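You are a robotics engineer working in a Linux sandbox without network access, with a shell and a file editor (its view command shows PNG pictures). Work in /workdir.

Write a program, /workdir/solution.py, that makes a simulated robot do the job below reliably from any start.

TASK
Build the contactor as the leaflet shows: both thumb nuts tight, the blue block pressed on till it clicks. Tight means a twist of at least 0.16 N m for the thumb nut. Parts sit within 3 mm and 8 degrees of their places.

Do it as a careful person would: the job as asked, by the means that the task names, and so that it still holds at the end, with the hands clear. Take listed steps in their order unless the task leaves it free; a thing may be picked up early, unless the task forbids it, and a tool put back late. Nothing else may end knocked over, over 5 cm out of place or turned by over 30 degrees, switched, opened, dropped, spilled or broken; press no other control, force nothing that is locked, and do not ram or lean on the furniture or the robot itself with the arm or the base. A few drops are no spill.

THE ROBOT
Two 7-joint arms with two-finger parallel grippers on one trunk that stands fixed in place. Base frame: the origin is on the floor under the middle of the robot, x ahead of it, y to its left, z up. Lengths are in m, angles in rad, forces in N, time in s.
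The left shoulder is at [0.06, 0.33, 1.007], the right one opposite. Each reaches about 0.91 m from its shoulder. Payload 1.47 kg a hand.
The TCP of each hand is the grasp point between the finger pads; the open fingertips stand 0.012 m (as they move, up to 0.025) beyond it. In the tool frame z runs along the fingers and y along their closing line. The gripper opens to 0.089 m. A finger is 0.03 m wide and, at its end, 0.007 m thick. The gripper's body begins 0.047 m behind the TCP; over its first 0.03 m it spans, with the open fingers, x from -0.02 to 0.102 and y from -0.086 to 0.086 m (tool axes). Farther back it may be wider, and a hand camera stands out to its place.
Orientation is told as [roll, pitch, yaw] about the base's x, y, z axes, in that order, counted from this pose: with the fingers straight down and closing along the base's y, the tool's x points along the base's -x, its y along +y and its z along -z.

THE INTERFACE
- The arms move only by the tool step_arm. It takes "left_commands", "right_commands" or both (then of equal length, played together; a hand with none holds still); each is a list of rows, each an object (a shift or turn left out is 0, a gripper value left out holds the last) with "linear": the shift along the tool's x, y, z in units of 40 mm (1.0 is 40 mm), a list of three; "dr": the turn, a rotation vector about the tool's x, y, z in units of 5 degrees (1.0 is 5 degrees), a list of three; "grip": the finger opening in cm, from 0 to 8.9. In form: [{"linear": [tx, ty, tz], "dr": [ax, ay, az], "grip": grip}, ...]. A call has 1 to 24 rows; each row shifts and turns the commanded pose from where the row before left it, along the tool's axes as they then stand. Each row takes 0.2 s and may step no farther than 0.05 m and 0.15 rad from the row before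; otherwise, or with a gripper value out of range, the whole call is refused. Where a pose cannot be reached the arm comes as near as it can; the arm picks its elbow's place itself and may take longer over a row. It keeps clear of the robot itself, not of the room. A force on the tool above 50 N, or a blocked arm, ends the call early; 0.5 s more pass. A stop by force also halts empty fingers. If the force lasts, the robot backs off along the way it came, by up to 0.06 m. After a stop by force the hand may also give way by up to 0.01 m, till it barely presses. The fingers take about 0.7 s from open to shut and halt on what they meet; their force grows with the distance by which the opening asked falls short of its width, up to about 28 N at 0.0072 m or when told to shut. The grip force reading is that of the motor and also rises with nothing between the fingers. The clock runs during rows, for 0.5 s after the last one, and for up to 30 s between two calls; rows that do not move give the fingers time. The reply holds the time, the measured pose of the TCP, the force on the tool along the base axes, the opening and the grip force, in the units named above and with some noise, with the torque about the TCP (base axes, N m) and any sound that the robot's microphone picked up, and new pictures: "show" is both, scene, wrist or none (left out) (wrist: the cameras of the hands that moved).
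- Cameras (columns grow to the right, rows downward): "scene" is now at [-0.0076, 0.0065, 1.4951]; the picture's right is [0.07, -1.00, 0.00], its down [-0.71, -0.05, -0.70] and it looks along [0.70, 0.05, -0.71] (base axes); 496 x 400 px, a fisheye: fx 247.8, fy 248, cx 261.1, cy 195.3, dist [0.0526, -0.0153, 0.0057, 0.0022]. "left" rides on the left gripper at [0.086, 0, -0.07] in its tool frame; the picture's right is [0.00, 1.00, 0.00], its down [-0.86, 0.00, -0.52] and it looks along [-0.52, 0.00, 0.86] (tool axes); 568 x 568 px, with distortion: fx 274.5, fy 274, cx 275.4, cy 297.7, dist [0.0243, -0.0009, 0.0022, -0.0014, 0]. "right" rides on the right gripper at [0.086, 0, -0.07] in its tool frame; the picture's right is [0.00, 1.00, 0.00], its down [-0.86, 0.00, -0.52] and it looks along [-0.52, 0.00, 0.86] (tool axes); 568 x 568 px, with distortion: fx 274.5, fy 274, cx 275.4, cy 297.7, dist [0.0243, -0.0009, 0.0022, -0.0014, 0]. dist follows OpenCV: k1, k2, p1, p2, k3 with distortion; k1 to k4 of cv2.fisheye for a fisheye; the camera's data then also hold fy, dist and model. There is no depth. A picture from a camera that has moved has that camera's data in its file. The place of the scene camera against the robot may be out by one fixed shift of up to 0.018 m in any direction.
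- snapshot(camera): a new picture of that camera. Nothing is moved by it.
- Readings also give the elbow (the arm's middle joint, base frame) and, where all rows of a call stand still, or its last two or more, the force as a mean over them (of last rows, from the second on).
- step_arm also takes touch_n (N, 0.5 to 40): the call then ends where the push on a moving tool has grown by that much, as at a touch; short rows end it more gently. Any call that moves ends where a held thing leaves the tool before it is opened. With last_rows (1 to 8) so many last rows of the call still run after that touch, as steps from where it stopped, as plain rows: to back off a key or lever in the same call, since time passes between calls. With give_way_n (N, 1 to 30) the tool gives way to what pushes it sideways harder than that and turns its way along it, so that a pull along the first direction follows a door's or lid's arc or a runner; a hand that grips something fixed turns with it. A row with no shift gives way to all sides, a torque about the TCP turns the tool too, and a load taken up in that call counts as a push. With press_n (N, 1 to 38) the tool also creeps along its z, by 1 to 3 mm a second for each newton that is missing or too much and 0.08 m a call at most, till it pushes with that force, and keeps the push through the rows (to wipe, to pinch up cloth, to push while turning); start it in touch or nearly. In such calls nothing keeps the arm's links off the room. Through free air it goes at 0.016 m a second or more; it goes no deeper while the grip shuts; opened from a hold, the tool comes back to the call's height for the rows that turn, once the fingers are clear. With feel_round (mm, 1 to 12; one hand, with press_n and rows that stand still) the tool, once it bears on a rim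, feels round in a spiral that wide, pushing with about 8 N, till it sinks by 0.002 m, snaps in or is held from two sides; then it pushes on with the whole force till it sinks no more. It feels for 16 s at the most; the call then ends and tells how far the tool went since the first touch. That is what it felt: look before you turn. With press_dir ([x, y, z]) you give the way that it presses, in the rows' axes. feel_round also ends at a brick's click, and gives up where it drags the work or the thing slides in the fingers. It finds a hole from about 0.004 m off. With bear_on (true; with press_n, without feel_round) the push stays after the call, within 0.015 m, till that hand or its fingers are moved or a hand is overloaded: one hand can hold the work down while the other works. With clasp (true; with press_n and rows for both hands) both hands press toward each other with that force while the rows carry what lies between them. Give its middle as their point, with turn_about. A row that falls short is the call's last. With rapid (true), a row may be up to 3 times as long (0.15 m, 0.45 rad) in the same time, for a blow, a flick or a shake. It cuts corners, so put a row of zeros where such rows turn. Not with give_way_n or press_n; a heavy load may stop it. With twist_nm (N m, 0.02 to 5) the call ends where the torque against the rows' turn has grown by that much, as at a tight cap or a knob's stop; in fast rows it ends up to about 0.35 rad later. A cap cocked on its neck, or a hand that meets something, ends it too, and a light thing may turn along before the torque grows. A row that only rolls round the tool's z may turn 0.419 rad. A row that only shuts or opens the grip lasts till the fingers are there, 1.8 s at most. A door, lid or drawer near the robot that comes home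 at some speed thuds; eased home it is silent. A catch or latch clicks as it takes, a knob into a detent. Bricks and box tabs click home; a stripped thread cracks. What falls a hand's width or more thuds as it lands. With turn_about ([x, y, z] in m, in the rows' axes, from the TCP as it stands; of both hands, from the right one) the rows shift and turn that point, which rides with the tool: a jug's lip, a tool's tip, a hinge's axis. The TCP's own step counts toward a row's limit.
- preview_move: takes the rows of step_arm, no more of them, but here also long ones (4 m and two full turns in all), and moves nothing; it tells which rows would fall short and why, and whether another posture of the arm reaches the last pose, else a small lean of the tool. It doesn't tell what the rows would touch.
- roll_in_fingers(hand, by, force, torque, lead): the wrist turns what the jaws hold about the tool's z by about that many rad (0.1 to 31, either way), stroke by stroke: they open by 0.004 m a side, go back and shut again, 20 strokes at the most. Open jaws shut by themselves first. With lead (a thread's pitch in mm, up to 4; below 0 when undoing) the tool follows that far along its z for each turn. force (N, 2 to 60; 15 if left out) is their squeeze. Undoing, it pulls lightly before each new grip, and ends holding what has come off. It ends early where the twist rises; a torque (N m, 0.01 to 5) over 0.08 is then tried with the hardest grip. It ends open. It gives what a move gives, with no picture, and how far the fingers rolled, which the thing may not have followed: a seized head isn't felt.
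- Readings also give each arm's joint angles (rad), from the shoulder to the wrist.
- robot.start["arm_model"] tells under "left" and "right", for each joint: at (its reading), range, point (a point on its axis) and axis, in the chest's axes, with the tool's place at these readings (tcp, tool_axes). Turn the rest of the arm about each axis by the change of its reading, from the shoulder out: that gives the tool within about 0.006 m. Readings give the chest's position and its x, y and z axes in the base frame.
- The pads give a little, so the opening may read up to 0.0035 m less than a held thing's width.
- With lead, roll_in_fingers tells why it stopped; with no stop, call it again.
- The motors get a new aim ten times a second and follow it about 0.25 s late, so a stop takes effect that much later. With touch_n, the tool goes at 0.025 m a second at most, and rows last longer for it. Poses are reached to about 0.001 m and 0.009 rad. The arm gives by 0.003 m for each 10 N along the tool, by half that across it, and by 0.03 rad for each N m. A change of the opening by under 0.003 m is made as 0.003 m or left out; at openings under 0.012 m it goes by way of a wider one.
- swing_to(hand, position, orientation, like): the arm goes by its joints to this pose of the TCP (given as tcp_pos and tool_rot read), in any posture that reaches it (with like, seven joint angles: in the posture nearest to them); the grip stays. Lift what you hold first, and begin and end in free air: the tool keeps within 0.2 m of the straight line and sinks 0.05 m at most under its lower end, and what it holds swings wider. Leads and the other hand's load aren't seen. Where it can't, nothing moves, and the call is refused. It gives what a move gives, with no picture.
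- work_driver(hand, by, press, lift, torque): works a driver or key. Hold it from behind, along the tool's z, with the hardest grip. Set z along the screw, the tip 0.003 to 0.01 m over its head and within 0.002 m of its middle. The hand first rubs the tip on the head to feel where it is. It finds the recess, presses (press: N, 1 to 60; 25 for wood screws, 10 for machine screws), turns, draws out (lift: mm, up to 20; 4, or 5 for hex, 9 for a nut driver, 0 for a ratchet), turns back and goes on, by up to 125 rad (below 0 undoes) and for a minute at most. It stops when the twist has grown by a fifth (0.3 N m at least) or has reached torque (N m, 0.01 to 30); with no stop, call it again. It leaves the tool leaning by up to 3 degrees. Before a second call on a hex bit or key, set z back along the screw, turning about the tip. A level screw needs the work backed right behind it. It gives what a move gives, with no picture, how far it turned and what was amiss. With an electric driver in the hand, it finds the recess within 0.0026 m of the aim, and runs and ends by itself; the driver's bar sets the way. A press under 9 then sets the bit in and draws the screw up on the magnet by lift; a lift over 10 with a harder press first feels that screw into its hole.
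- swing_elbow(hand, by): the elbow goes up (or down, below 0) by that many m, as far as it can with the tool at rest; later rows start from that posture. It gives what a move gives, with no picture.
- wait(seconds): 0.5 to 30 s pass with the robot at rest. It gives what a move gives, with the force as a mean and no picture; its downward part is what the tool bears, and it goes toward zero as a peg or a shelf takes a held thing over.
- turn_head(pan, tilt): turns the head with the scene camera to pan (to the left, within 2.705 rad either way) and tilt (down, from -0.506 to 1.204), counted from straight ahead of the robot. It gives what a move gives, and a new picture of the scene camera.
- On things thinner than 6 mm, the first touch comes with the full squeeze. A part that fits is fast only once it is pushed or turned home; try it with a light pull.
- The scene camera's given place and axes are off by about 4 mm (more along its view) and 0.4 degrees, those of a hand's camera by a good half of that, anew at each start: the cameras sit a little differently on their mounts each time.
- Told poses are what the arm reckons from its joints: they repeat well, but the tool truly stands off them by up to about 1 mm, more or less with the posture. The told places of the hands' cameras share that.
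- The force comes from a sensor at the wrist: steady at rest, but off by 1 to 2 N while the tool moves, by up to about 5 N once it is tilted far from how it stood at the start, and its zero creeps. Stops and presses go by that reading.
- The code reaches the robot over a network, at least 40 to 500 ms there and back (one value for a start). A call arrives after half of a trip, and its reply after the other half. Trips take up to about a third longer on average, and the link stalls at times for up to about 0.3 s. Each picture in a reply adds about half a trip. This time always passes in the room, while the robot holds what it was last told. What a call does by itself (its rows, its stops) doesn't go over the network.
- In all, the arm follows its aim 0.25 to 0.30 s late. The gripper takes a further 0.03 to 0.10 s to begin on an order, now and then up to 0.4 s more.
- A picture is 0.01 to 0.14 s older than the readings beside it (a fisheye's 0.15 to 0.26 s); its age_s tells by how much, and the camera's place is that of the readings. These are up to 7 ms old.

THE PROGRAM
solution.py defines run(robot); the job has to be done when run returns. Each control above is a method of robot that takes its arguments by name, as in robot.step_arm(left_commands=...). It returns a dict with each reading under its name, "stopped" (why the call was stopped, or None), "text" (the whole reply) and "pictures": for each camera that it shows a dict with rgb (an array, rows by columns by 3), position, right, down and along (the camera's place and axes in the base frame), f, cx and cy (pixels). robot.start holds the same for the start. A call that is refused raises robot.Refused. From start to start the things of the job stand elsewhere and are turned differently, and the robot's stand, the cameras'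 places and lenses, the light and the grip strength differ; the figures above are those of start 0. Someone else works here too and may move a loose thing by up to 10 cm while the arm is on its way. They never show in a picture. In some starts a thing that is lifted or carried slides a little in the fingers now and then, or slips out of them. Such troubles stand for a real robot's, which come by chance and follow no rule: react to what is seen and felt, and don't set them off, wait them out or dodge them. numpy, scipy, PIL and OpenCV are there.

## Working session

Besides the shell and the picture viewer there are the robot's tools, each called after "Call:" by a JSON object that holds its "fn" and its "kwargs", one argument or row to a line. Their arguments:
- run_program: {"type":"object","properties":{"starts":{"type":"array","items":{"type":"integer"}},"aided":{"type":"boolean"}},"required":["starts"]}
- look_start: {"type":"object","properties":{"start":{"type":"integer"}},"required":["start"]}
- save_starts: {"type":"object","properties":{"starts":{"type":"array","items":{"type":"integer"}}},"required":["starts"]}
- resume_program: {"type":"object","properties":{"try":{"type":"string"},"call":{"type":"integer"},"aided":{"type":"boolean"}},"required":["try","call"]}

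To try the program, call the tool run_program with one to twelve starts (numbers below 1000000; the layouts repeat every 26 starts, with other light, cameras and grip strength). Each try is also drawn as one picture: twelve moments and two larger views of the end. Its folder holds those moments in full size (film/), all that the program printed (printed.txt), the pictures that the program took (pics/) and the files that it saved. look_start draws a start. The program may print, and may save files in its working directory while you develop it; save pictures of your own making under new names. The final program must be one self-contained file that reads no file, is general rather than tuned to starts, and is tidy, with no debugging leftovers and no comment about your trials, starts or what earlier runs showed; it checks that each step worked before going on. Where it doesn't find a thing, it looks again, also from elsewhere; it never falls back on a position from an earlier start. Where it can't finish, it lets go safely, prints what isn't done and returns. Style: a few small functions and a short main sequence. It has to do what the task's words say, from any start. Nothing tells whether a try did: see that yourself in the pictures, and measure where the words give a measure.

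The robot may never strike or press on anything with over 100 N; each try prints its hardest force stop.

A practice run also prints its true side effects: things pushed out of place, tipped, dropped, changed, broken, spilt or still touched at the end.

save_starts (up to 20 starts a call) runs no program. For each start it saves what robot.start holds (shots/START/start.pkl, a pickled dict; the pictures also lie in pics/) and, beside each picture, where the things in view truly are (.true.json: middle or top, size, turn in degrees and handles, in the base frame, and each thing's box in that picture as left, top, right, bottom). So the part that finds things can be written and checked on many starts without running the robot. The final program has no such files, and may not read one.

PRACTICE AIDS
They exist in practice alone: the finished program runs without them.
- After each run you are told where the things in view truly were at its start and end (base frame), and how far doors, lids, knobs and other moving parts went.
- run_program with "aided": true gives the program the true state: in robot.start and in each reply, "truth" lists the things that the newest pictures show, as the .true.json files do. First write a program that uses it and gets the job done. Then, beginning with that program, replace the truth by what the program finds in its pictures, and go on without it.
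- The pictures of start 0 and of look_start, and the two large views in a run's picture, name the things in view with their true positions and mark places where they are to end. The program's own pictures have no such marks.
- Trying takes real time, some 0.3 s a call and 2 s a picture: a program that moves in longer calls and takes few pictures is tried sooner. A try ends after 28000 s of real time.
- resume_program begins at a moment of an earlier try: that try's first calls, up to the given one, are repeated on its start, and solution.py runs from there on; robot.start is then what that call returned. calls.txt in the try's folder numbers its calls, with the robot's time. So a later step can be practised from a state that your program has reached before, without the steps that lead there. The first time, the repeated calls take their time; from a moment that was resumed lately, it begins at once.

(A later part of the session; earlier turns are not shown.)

```bash
cd /workdir && ls -la . src dev runs && cat src/a_head.py src/b_shapes.py
```

```text
.:
total 76
drwxr-xr-x  8 agent agent  4096 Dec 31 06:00 .
drwxr-xr-x 22 root  root   4096 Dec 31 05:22 ..
drwxr-xr-x  2 agent agent  4096 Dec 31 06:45 dev
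drwxr-xr-x  2 agent agent  4096 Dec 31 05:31 pics
drwxr-xr-x 23 agent agent  4096 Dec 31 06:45 runs
drwxr-xr-x 28 agent agent  4096 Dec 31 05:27 shots
-rw-r--r--  1 agent agent 42500 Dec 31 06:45 solution.py
drwxr-xr-x  2 agent agent  4096 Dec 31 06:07 src
drwxr-xr-x  3 agent agent  4096 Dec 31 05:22 start0

dev:
total 160
drwxr-xr-x 2 agent agent  4096 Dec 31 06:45 .
drwxr-xr-x 8 agent agent  4096 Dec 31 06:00 ..
-rw-r--r-- 1 agent agent   458 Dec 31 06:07 build.py
-rw-r--r-- 1 agent agent  2394 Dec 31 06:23 data.py
-rw-r--r-- 1 agent agent   591 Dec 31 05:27 e1.py
-rw-r--r-- 1 agent agent  1651 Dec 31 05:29 e2.py
-rw-r--r-- 1 agent agent  2427 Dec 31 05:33 e3.py
-rw-r--r-- 1 agent agent  1838 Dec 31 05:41 e4.py
-rw-r--r-- 1 agent agent   491 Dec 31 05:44 e5.py
-rw-r--r-- 1 agent agent   824 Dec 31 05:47 e6.py
-rw-r--r-- 1 agent agent 10862 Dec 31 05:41 fit.pkl
-rw-r--r-- 1 agent agent  3198 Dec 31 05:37 fit1.py
-rw-r--r-- 1 agent agent  4038 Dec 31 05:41 fitm.py
-rw-r--r-- 1 agent agent  2244 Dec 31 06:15 harness.py
-rw-r--r-- 1 agent agent  1226 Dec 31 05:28 kin.py
-rw-r--r-- 1 agent agent   825 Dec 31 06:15 lg.py
-rw-r--r-- 1 agent agent  5254 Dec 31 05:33 lib.py
-rw-r--r-- 1 agent agent   958 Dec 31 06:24 m1.py
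-rw-r--r-- 1 agent agent   905 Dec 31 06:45 m2.py
-rwxr-xr-x 1 agent agent    96 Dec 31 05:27 mk.sh
-rw-r--r-- 1 agent agent   294 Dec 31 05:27 mont.py
-rw-r--r-- 1 agent agent   441 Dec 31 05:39 ov1.py
-rw-r--r-- 1 agent agent   750 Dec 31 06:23 pic.py
-rw-r--r-- 1 agent agent   748 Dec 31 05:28 show.py
-rw-r--r-- 1 agent agent   394 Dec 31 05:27 t1.py
-rw-r--r-- 1 agent agent   884 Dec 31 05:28 t2.py
-rw-r--r-- 1 agent agent   689 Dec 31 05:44 t3.py
-rw-r--r-- 1 agent agent   662 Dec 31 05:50 t4.py
-rw-r--r-- 1 agent agent   934 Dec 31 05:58 t5.py
-rw-r--r-- 1 agent agent  1210 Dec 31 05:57 t6.py
-rw-r--r-- 1 agent agent  1044 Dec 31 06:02 t7.py
-rw-r--r-- 1 agent agent   853 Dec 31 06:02 t8.py
-rw-r--r-- 1 agent agent  1766 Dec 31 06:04 t9.py
-rw-r--r-- 1 agent agent   545 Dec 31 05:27 tab.py
-rw-r--r-- 1 agent agent  8023 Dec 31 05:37 vis.py

runs:
total 92
drwxr-xr-x 23 agent agent 4096 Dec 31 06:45 .
drwxr-xr-x  8 agent agent 4096 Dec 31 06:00 ..
drwxr-xr-x  3 agent agent 4096 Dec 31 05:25 002_start1
drwxr-xr-x  4 agent agent 4096 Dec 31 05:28 004_start6
drwxr-xr-x  4 agent agent 4096 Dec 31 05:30 005_start3
drwxr-xr-x  4 agent agent 4096 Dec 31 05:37 006_start3
drwxr-xr-x  4 agent agent 4096 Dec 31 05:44 007_start3
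drwxr-xr-x  4 agent agent 4096 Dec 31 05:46 008_start3
drwxr-xr-x  4 agent agent 4096 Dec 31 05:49 009_start27
drwxr-xr-x  4 agent agent 4096 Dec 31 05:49 009_start31
drwxr-xr-x  4 agent agent 4096 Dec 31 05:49 009_start32
drwxr-xr-x  4 agent agent 4096 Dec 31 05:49 009_start35
drwxr-xr-x  4 agent agent 4096 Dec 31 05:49 009_start40
drwxr-xr-x  4 agent agent 4096 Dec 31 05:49 009_start44
drwxr-xr-x  4 agent agent 4096 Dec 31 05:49 009_start46
drwxr-xr-x  4 agent agent 4096 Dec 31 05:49 009_start47
drwxr-xr-x  4 agent agent 4096 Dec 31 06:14 010_start3
drwxr-xr-x  4 agent agent 4096 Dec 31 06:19 011_start27
drwxr-xr-x  4 agent agent 4096 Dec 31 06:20 011_start3
drwxr-xr-x  4 agent agent 4096 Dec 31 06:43 012_start31
drwxr-xr-x  4 agent agent 4096 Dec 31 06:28 012_start32
drwxr-xr-x  4 agent agent 4096 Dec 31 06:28 012_start44
drwxr-xr-x  4 agent agent 4096 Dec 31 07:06 013_start31

src:
total 48
drwxr-xr-x 2 agent agent  4096 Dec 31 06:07 .
drwxr-xr-x 8 agent agent  4096 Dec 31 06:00 ..
-rw-r--r-- 1 agent agent  1327 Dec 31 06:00 a_head.py
-rw-r--r-- 1 agent agent  7120 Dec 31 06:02 b_shapes.py
-rw-r--r-- 1 agent agent 10657 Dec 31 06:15 c_vision.py
-rw-r--r-- 1 agent agent  3900 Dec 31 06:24 d_arm.py
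-rw-r--r-- 1 agent agent  9161 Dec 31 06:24 e_task.py
"""Builds the contactor: every part is found and checked by fitting its model to the hand cameras' pictures."""
import functools
import itertools

import cv2
import numpy as np
from numpy.linalg import inv, norm
from scipy.ndimage import map_coordinates
from scipy.spatial.transform import Rotation

MM = 0.001
SIDES = (-1, 1)
BENCH, MAT = 0.74, 0.748


class Trouble(Exception):
    """A step that did not work."""


# ---------------------------------------------------------------- poses (4 x 4, angles in degrees)

def nudge(twist):
    T = np.eye(4)
    T[:3, 3], T[:3, :3] = twist[:3], Rotation.from_rotvec(twist[3:]).as_matrix()
    return T


def twist_of(T):
    return np.r_[T[:3, 3], Rotation.from_matrix(T[:3, :3]).as_rotvec()]


def pose(x=0.0, y=0.0, z=0.0, yaw=0.0, pitch=0.0, roll=0.0):
    return nudge([x, y, z, *Rotation.from_euler('xyz', [roll, pitch, yaw], degrees=True).as_rotvec()])


def apply(T, points):
    return points @ T[:3, :3].T + T[:3, 3]


def yaw_of(T):
    return np.degrees(np.arctan2(T[1, 0], T[0, 0]))


def wrap(angle, period=360):
    return (angle + period / 2) % period - period / 2


def turned_in_place(T, twist):
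    """T shifted along, and turned in its own place about, the base frame's axes."""
    origin = pose(*T[:3, 3])
    return origin @ nudge(twist) @ inv(origin) @ T


# ---------------------------------------------------------------- models (sizes in mm)

def box(length, width, z0, z1, x=0, y=0):
    return x, y, length / 2, width / 2, z0, z1, 0


def rod(diameter, z0, z1, x=0, y=0):
    return x, y, diameter / 2, diameter / 2, z0, z1, 1


def outline(x, y, a, b, z0, z1, is_rod):
    """Rows of (point, tangent, offset to a rod's flank, is a mark) along the edges of one piece."""
    def spaced(length):
        n = max(1, int(length / (0.8 * MM + length / 40)))
        return (np.arange(n)[:, None] + 0.5) / n

    def line(p, q, flank=0.0):
        d = np.subtract(q, p)
        s = spaced(norm(d))
        return np.c_[p + s * d, np.tile([*d / norm(d), flank, z0 == z1], (len(s), 1))]

    def ring(z):
        w = 2 * np.pi * spaced(2 * np.pi * a)
        c, s, zero = np.cos(w), np.sin(w), 0 * w
        return np.c_[x + a * c, y + a * s, z + zero, -s, c, zero, zero, zero + (z0 == z1)]

    corners = [(x - a, y - b), (x + a, y - b), (x + a, y + b), (x - a, y + b)]
    rows = []
    for z in sorted({z0, z1}):
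        rows += [ring(z)] if is_rod else [line((*corners[i - 1], z), (*corners[i], z)) for i in range(4)]
    if z1 > z0:
        uprights = [((x, y), a), ((x, y), -a)] if is_rod else [(c, 0) for c in corners]
        rows += [line((*c, z0), (*c, z1), flank) for c, flank in uprights]
    return np.vstack(rows)


class Shape:
    """A body of upright boxes and rods. A piece of no height is a mark (a hole, a stripe) on a face."""

    def __init__(self, *pieces):
        pieces = np.array(pieces, float) * ([MM] * 6 + [1])
        self.solids = pieces[pieces[:, 5] > pieces[:, 4]]
        self.hulls = [outline(*piece)[:, :3] for piece in self.solids]
        self.low, self.high = np.vstack(self.hulls).min(0), np.vstack(self.hulls).max(0)
        rows = np.vstack([outline(*piece) for piece in pieces])
        a = np.where(abs(rows[:, 5:6]) > 0.5, [1.0, 0, 0], [0, 0, 1.0])
        b = np.cross(rows[:, 3:6], a)
        quarters = sum(self.holds(rows[:, :3] + 0.1 * MM * (i * a + j * b)) * 1 for i in SIDES for j in SIDES)
        rows = rows[(quarters % 2 == 1) | rows[:, 6:].any(1)]
        self.points, self.tangents, self.flanks = rows[:, :3], rows[:, 3:6], rows[:, 6]

    def holds(self, points, grow=0.0):
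        x, y, a, b, z0, z1, is_rod = self.solids.T
        u, v, z = (points[:, :1] - x) / (a + grow), (points[:, 1:2] - y) / (b + grow), points[:, 2:]
        across = np.where(is_rod, np.hypot(u, v), np.maximum(abs(u), abs(v)))
        return ((across < 1) & (z > z0 - grow) & (z < z1 + grow)).any(1)

    def hides(self, eye, points, grow):
        x, y, a, b, z0, z1, is_rod = self.solids.T
        d = points - eye + 1e-12
        low = (np.c_[x - a, y - b, z0] - grow - eye) / d[:, None]
        high = (np.c_[x + a, y + b, z1] + grow - eye) / d[:, None]
        near, far = np.minimum(low, high).max(2), np.maximum(low, high).min(2)
        dx, dy, flat = x - eye[0], y - eye[1], (d[:, :2] ** 2).sum(1)[:, None]
        middle = (d[:, :1] * dx + d[:, 1:2] * dy) / flat
        half = np.sqrt(np.maximum(middle ** 2 - (dx ** 2 + dy ** 2 - (a + grow) ** 2) / flat, 0))
        near = np.where(is_rod, np.maximum(near, middle - half), near)
        far = np.where(is_rod, np.minimum(far, middle + half), far)
        return (np.maximum(near, 0) < np.minimum(far, 1)).any(1)

    def edge_points(self, eye):
        aside = np.cross(self.points - eye, [0, 0, 1])
        return self.points + aside * (self.flanks / (norm(aside, axis=1) + 1e-12))[:, None]


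STUD, POLES, PEG = 62, (-34, 0, 34), 18.5
SHAPES = {
    'base': Shape(box(174.8, 65.5, 0, 6),
                  *[box(2.7, 24.8, 6, 22, s * 36) for s in SIDES],
                  *[box(22.65, 2.7, 6, 22, s * 23.33, t * 11.05) for s in SIDES for t in SIDES],
                  *[rod(13.6, 6, 7.5, s * STUD) for s in SIDES], *[rod(5.8, 7.5, 127, s * STUD) for s in SIDES]),
    'pad': Shape(box(67, 17.8, 0, 7)),
    'core': Shape(box(68, 17.9, 0, 10.2), box(16, 17.9, 10.2, 35.8),
                  *[box(8, 17.9, 10.2, 35.8, s * 30) for s in SIDES],
                  *[box(2.1, 17.9, 35.8, 35.8, s * 30) for s in SIDES]),
    'coil': Shape(box(49.2, 46.2, 0, 2.3), box(49.2, 46.2, 21.5, 23.8), box(17.1, 19.1, 23.8, 23.8)),
    'spring': Shape(rod(13, 0, 44)),
    'carrier': Shape(box(140.8, 17.8, 4.3, 13.8), box(68, 16, 0, 4.3),
                     *[box(10, 10, 13.8, 38.6, x) for x in POLES], *[box(5, 5, 38.6, 51, x) for x in POLES],
                     *[rod(7.2, 13.8, 13.8, s * STUD) for s in SIDES]),
    'housing': Shape(box(150.2, 58.2, 0, 72), *[box(11.7, 11.7, 72, 72, x) for x in POLES],
                     *[box(5.1, 6.1, 72, 79, x, s * PEG) for x in POLES for s in SIDES],
                     *[box(7.3, 7.3, 72, 72, s * STUD) for s in SIDES]),
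    'terminal': Shape(box(14, 18, 0, 10, 0, -2.5), box(14, 17.5, 0, 2.5, 0, 15.25), box(5.7, 6.7, 10, 10),
                      rod(6.6, 11, 11, 0, -7.5), rod(5.8, 2.5, 2.5, 0, 17)),
    'bridge': Shape(box(14.1, 32, 0, 9), box(5.7, 5.7, 9, 9)),
    'cover': Shape(box(149.7, 57.9, 4.5, 36), box(20, 26, 36, 41.8), *[box(7.4, 7.4, 36, 36, s * STUD) for s in SIDES]),
    'nut': Shape(rod(22.8, 0, 14), rod(6.3, 14, 14)),
    'block': Shape(box(43.8, 45.8, 0, 23.4), box(43.8, 19.4, 23.4, 30.7), box(8.2, 8.2, 32.6, 32.6),
                   *[rod(6.8, 25, 25, s * 11, t * 16.5) for s in SIDES for t in SIDES]),
}
# The ranges of Photo.tones by which each part is first picked out.
DARK = dict(red=(-0.15, 0.15), yellow=(-0.12, 0.12), bright=(-9, 0.0))
COLOURS = {
    'base': DARK,
    'pad': dict(red=(0.6, 9), yellow=(-0.2, 0.25)),
    'core': dict(red=(-0.15, 0.5), yellow=(-0.12, 0.4), busy=(110, 999)),
    'coil': dict(red=(-0.05, 0.4), yellow=(0.045, 9)),
    'spring': dict(red=(-0.3, 0.1), yellow=(-0.08, 0.15), bright=(-0.5, 9), busy=(110, 999)),
    'carrier': dict(red=(0.45, 9), yellow=(-0.2, 0.25)),
    'housing': dict(red=(-0.05, 0.25), yellow=(0.07, 0.4)),
    'terminal': dict(red=(0.3, 9), yellow=(0.22, 9)),
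    'bridge': dict(red=(0, 0.35), yellow=(0.4, 9)),
    'cover': DARK,
    'nut': dict(red=(-0.1, 0.1), yellow=(-0.05, 0.2), bright=(0.5, 9), busy=(110, 999)),
    'block': dict(red=(-9, -0.1), yellow=(-9, -0.22)),
}
SYMMETRY = dict.fromkeys(SHAPES, 180) | {'terminal': 360, 'spring': 1, 'nut': 1}


class Part:
    def __init__(self, kind, place):
        self.kind, self.shape, self.pose = kind, SHAPES[kind], place

    @property
    def middle(self):
        return apply(self.pose, (self.shape.low + self.shape.high) / 2)


def fingertip(gap):
    """How far the fingertips stand beyond the TCP at this opening."""
    return np.sqrt(0.055 ** 2 - (gap / 2 - 0.009) ** 2) - 0.030


@functools.lru_cache(None)
def gripper(gap_mm):
    tip, y = fingertip(gap_mm * MM) / MM, gap_mm / 2
    return Shape(box(46, 172, -150, -47),
                 *[box(32, 7, tip - 40, tip + 0.5, 0, s * (y + 3.5)) for s in SIDES],
                 *[box(22, 12, tip - 46, tip - 10, 0, s * (y + 9)) for s in SIDES],
                 *[box(30, 38, tip - 70, tip - 34, 0, s * (y + 21)) for s in SIDES])
```

```bash
cd /workdir && cat src/c_vision.py src/d_arm.py
```

```text
# ---------------------------------------------------------------- seeing

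def tool_pose(reply, side):
    turn = Rotation.from_euler('xyz', reply[side + '_tool_rot']).as_rotvec()
    return nudge([*reply[side + '_tcp_pos'], *turn]) @ pose(pitch=180)


class Photo:
    """A hand camera's picture. `mount` corrects the camera's told place."""

    def __init__(self, reply, side, mount):
        picture = reply['pictures'][side]
        axes = Rotation.from_matrix(np.array([picture['right'], picture['down'], picture['along']]).T)
        self.camera = nudge([*picture['position'], *axes.as_rotvec()]) @ mount
        self.focal, self.centre = np.array([picture['f'], picture['fy']]), np.array([picture['cx'], picture['cy']])
        self.dist = np.array(picture['dist'], float)
        self.image = cv2.GaussianBlur(np.asarray(picture['rgb'], np.float32), (0, 0), 0.6)
        self.hand = gripper(round(reply[side + '_finger_gap'] / MM)), tool_pose(reply, side)

    def project(self, points):
        k1, k2, p1, p2, k3 = self.dist
        q = apply(inv(self.camera), points)
        x, y = np.moveaxis(q[..., :2] / np.maximum(q[..., 2:], MM), -1, 0)
        r = np.minimum(x * x + y * y, 4)
        k = 1 + r * (k1 + r * (k2 + r * k3)) + 2 * (p1 * y + p2 * x).clip(-0.1, 0.1)
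        return np.stack([x * k + p2 * r, y * k + p1 * r], -1) * self.focal + self.centre

    def hit(self, pixel, height):
        """Where the ray through a pixel meets that height."""
        flat = cv2.undistortPoints(((pixel - self.centre) / self.focal).reshape(-1, 1, 2), np.eye(3), self.dist)[:, 0]
        rays, eye = np.c_[flat, np.ones(len(flat))] @ self.camera[:3, :3].T, self.camera[:3, 3]
        return (eye + rays * (height - eye[2]) / rays[:, 2:]).reshape(*np.shape(pixel)[:-1], 3)

    def silhouette(self, shape, place):
        mask = np.zeros(self.image.shape[:2], np.uint8)
        for hull in shape.hulls:
            corners = np.int32(self.project(apply(place, hull)) * 8)
            cv2.fillConvexPoly(mask, cv2.convexHull(corners), 1, shift=3)
        return mask

    def texture(self):
        """Bright where the picture is finely striped, as the turns of a spring are."""
        grey, disc = np.log(self.image.mean(2) + 8), cv2.getStructuringElement(cv2.MORPH_ELLIPSE, (9, 9))
        busy = cv2.morphologyEx(grey, cv2.MORPH_CLOSE, disc) - cv2.morphologyEx(grey, cv2.MORPH_OPEN, disc)
        return cv2.GaussianBlur(cv2.morphologyEx(busy, cv2.MORPH_CLOSE, disc).clip(0.05, 0.22), (0, 0), 1)[..., None] * 1000

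    def tones(self):
        """Log colour ratios against the picture's greys, log brightness against the bench, and the texture."""
        logs = np.log(self.image + 8)
        red, yellow, bright = logs[..., 0] - logs[..., 1], logs[..., 1] - logs[..., 2], logs[..., 1]
        grey = (abs(red) < 0.16) & (abs(yellow) < 0.16) & (abs(self.image.max(2) - 160) < 90)
        if grey.any():
            red, yellow = red - np.median(red[grey]), yellow - np.median(yellow[grey])
        bench = (red < -0.25) & (abs(yellow) < 0.15)
        bright -= np.median(bright[bench] if bench.any() else bright)
        return dict(red=red, yellow=yellow, bright=bright, busy=self.texture[..., 0])


def visible_edges(photo, part, others):
    """The part's edge points that this picture can show apart: base frame, pixels and normals."""
    eye, shape = photo.camera[:3, 3], part.shape
    local = shape.edge_points(apply(inv(part.pose), eye))
    points = apply(part.pose, local)
    pixels = photo.project(points)
    along = photo.project(apply(part.pose, local + MM * shape.tangents)) - pixels
    normals = along[:, ::-1] * [1, -1] / (norm(along, axis=1, keepdims=True) + 1e-9)
    i = np.flatnonzero(((pixels > 6) & (pixels < len(photo.image) - 7)).all(1) & (norm(along, axis=1) > 0.25))
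    i = i[~shape.hides(apply(inv(part.pose), eye), local[i], -0.1 * MM)]
    for body, place in [photo.hand] + [(other.shape, other.pose) for other in others if other is not part]:
        i = i[~body.hides(apply(inv(place), eye), apply(inv(place), points[i]), 0.5 * MM)]
    apart = pixels[i][None] - pixels[i][:, None]
    across = abs((apart * normals[i][:, None]).sum(2))
    parallel = abs(normals[i] @ normals[i].T) > 0.985
    i = i[~(parallel & (norm(apart, axis=2) < 6) & (across > 0.6) & (across < 2.8)).any(1)]
    return points[i], pixels[i], normals[i]


def edge_offsets(image, pixels, normals, reach):
    """How far along each normal the picture's nearest strong edge lies, and how strong it is."""
    s = np.arange(-reach - 1, reach + 1.01, 0.5)
    beside = np.array([-1.0, 0, 1])[:, None] * (normals[:, ::-1] * [-1, 1])[:, None, None]
    grid = np.moveaxis(pixels[:, None, None] + s[:, None, None] * normals[:, None, None] + beside, -1, 0)[::-1]
    profile = np.stack([map_coordinates(layer, grid, order=1, mode='nearest').mean(2) for layer in np.moveaxis(image, 2, 0)], -1)
    slope = norm(profile[:, 2:] - profile[:, :-2], axis=2)
    before, here, after, s = slope[:, :-2], slope[:, 1:-1], slope[:, 2:], s[2:-2]
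    score = np.where((here >= before) & (here > after), here * np.exp(-(s / reach) ** 2), 0)
    k = np.arange(len(pixels)), score.argmax(1)
    offset = s[k[1]] + 0.25 * (after[k] - before[k]) / np.maximum(2 * here[k] - before[k] - after[k], 1e-6)
    return np.where(score[k] > 0, offset, 0), np.where(score[k] > 0, here[k], 0)


def match_edges(photo, part, others, reach):
    points, pixels, normals = visible_edges(photo, part, others)
    image = photo.texture if part.kind == 'spring' else photo.image
    return (points, pixels, normals, *edge_offsets(image, pixels, normals, reach))


def support(photos, part, others=()):
    """The share of the part's edges that the pictures show where its pose puts them."""
    matches = [match_edges(photo, part, others, 2.5)[3:] for photo in photos]
    found = np.concatenate([(abs(offset) < 1.2) & (strength > 5) for offset, strength in matches])
    return float(found.sum() / max(len(found), 15))


def doubt(across, up, lean, yaw):
    """How far a pose may be out, from mm and degrees."""
    return np.r_[across * MM, across * MM, up * MM, np.radians([lean, lean, yaw])] + 1e-7


def fit(photos, parts, spread, others=(), reaches=(6, 4, 3, 2, 2), mount_spread=doubt(0, 0, 0, 0)):
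    """Moves the parts, and the camera on its mount, till their edges meet the pictures'. Returns the camera's move."""
    stiffness = np.r_[np.tile(spread, len(parts)), mount_spread] ** -2.0
    moved, mount = np.zeros(len(stiffness)), np.eye(4)
    probes = [nudge(twist) for twist in np.eye(6) * 1e-6]
    for reach in reaches:
        A, b = np.diag(stiffness), -stiffness * moved
        for photo, (k, part) in itertools.product(photos, enumerate(parts)):
            points, pixels, normals, offset, strength = match_edges(photo, part, others, reach)
            weight = (np.minimum(strength / 15, 1) * np.maximum(1 - (offset / reach / 0.8) ** 2, 0)) ** 2
            origin = pose(*part.pose[:3, 3])
            moves = [origin @ p @ inv(origin) for p in probes] + [photo.camera @ inv(photo.camera @ p) for p in probes]
            J = ((photo.project(np.array([apply(m, points) for m in moves])) - pixels) * normals).sum(2) * 1e6
            columns = np.r_[6 * k:6 * k + 6, -6:0]
            A[np.ix_(columns, columns)] += J * weight @ J.T
            b[columns] += J @ (weight * offset)
        step = np.linalg.solve(A, b)
        moved += step
        mount = mount @ nudge(step[-6:])
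        for k, part in enumerate(parts):
            part.pose = turned_in_place(part.pose, step[6 * k:6 * k + 6])
        for photo in photos:
            photo.camera = photo.camera @ nudge(step[-6:])
    return mount


def colour_mask(photo, kind):
    mask = np.all([(low < photo.tones[k]) & (photo.tones[k] < high) for k, (low, high) in COLOURS[kind].items()], axis=0)
    return cv2.morphologyEx(np.uint8(mask), cv2.MORPH_CLOSE, np.ones((3, 3)))


def laid(kind, turn, photo, pixel):
    """The part lying on the mat, turned so, with its middle at that pixel."""
    part = Part(kind, turn)
    rise = part.middle[2] - min(apply(turn, part.shape.points)[:, 2].min(), 0)
    part.pose = pose(*photo.hit(pixel, MAT + rise) - part.middle) @ turn
    return part


def guesses(photo, kind, mask, pixel, reach):
    """The few poses near a pixel at which the part's silhouette covers the mask best."""
    scored = []
    for yaw in range(0, SYMMETRY[kind], 5):
        part = laid(kind, pose(yaw=yaw), photo, pixel)
        shadow = np.pad(photo.silhouette(part.shape, part.pose), 4)
        x, y, w, h = cv2.boundingRect(shadow)
        if w and h:
            area = np.pad(mask, reach + 4)[y - 4:y + h + 4 + 2 * reach, x - 4:x + w + 4 + 2 * reach]
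            match = cv2.matchTemplate(area, shadow[y - 4:y + h + 4, x - 4:x + w + 4], cv2.TM_CCOEFF_NORMED)
            _, score, _, corner = cv2.minMaxLoc(match)
            scored.append((score, laid(kind, pose(yaw=yaw), photo, pixel + corner - reach)))
    return [part for score, part in sorted(scored, key=lambda s: -s[0])[:4] if score > 0.45]


def likeness(photo, part, mask, others):
    """Edges in place, times the right colour inside the silhouette and not around it."""
    shadow = photo.silhouette(part.shape, part.pose)
    around = cv2.dilate(shadow, np.ones((13, 13))) > cv2.dilate(shadow, np.ones((5, 5)))
    colour = mask[shadow > 0].sum() / (shadow.sum() + 1) - mask[around].sum() / (around.sum() + 1)
    return support([photo], part, others) * colour


def spot(photo, kind, known):
    """Parts of this kind in a picture from above, the likeliest first, leaving out what is known."""
    taken = photo.silhouette(*photo.hand)
    for other in known:
        taken |= photo.silhouette(other.shape, other.pose)
    mask = colour_mask(photo, kind) & ~cv2.dilate(taken, np.ones((7, 7)))
    _, _, stats, centres = cv2.connectedComponentsWithStats(cv2.morphologyEx(mask, cv2.MORPH_OPEN, np.ones((4, 4))))
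    found = []
    for (_, _, w, h, area), pixel in zip(stats[1:], centres[1:]):
        sample = laid(kind, pose(), photo, pixel)
        x, y, _ = sample.middle
        if not (0.48 < x < 1 and abs(y) < 0.62 and area > 0.25 * photo.silhouette(sample.shape, sample.pose).sum()):
            continue
        scored = []
        for part in guesses(photo, kind, mask, pixel, min(max(w, h) // 2, 40)):
            fit([photo], [part], doubt(5, 0, 0, 10), known)
            scored.append((likeness(photo, part, mask, known), part))
        found += sorted(scored, key=lambda s: -s[0])[:1]
    return sorted(found, key=lambda s: -s[0])


# ---------------------------------------------------------------- moving

CLEAR = BENCH + 0.142  # nothing on the bench stands this high


def hand_pose(x, y, z, heading=0.0, tilt=0.0, roll=0.0):
    """Fingers down, the camera toward `heading`; `tilt` swings the fingertips that way."""
    return pose(x, y, z, heading, -tilt, 180 + roll)


def hand_figures(T):
    roll, pitch, heading = Rotation.from_matrix(T[:3, :3]).as_euler('xyz', degrees=True)
    return np.r_[T[:3, 3], heading, -pitch, wrap(roll - 180)]


def raised(T, by):
    return pose(z=by) @ T


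def rows_between(start, end, stride):
    a, b = hand_figures(start), hand_figures(end)
    count = int(max(norm((b - a)[:3]) / stride, norm((b - a)[3:]) / 7)) + 1
    path = [hand_pose(*figures) for figures in np.linspace(a, b, count + 1)]
    twists = [twist_of(inv(p) @ q) for p, q in zip(path, path[1:])]
    return [{'linear': (t[:3] / 0.04).tolist(), 'dr': (np.degrees(t[3:]) / 5).tolist()} for t in twists]


class Arm:
    """One arm. `pose` is where the tool reads, `aim` where it was last told to be."""

    def __init__(self, robot, side):
        self.robot, self.side, self.sign = robot, side, 1 if side == 'left' else -1
        self.shoulder = np.add(robot.start['arm_model'][side]['point'][1], robot.start['chest position'])
        self.mount = np.eye(4)
        self.read(robot.start)

    def read(self, reply):
        self.pose = self.aim = tool_pose(reply, self.side)
        self.gap = reply[self.side + '_finger_gap']
        self.force = np.array(reply[self.side + '_wrist_force'])
        return reply

    def step(self, rows, aim, **options):
        reply = self.read(self.robot.step_arm(**{self.side + '_commands': rows}, **options))
        if 'left the tool' in str(reply['stopped']):
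            raise Trouble('the part slipped out of the fingers')
        if reply['stopped']:
            aim = raised(aim, self.pose[2, 3] - aim[2, 3])
        slip = twist_of(inv(aim) @ self.pose)
        if norm(slip[:3]) < 2.5 * MM and norm(slip[3:]) < 0.02:
            self.aim = aim @ nudge(0.15 * slip)
        return reply

    def move(self, target, stride=0.04, **options):
        rows = rows_between(self.aim, target, stride)
        if len(rows) > 22:
            reply = self.move(hand_pose(*(hand_figures(self.aim) + hand_figures(target)) / 2), stride, **options)
            return reply if reply['stopped'] else self.move(target, stride, **options)
        return self.step(rows, target, **options)

    def grip(self, gap):
        self.step([{'grip': min(gap * 100, 8.9)}, {}], self.aim)

    def look(self, target=None):
        if target is not None:
            self.move(target)
        return Photo(self.step([{}], self.aim, show='wrist'), self.side, self.mount)

    def travel(self, target, load=0.0):
        """Up, across above everything and down. `load` is how far a held part hangs below the fingertips."""
        level = CLEAR + fingertip(self.gap) + load
        stride = 0.02 if load else 0.04
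        for corner in (self.aim, target):
            if corner[2, 3] < level - MM:
                self.move(raised(corner, level - corner[2, 3]), stride)
        self.move(target, stride)

    def park(self):
        """Out of the other arm's way, with the elbow set upright again."""
        self.move(raised(self.aim, max(CLEAR + 0.07 - self.aim[2, 3], 0)))
        home = hand_pose(0.52, self.sign * 0.36, CLEAR + 0.13, 0, 15)
        turn = Rotation.from_matrix((home @ pose(pitch=180))[:3, :3]).as_euler('xyz')
        self.read(self.robot.swing_to(hand=self.side, position=home[:3, 3].tolist(), orientation=turn.tolist(),
                                      like=[0, 0, 0, 2, 0, 1, 0]))

    def reaches(self, T):
        flange = apply(T, np.array([0, 0, -0.247])) - self.shoulder
        return np.hypot(flange @ T[:3, 2], norm(np.cross(flange, T[:3, 2])) - 0.076) < 0.625
```

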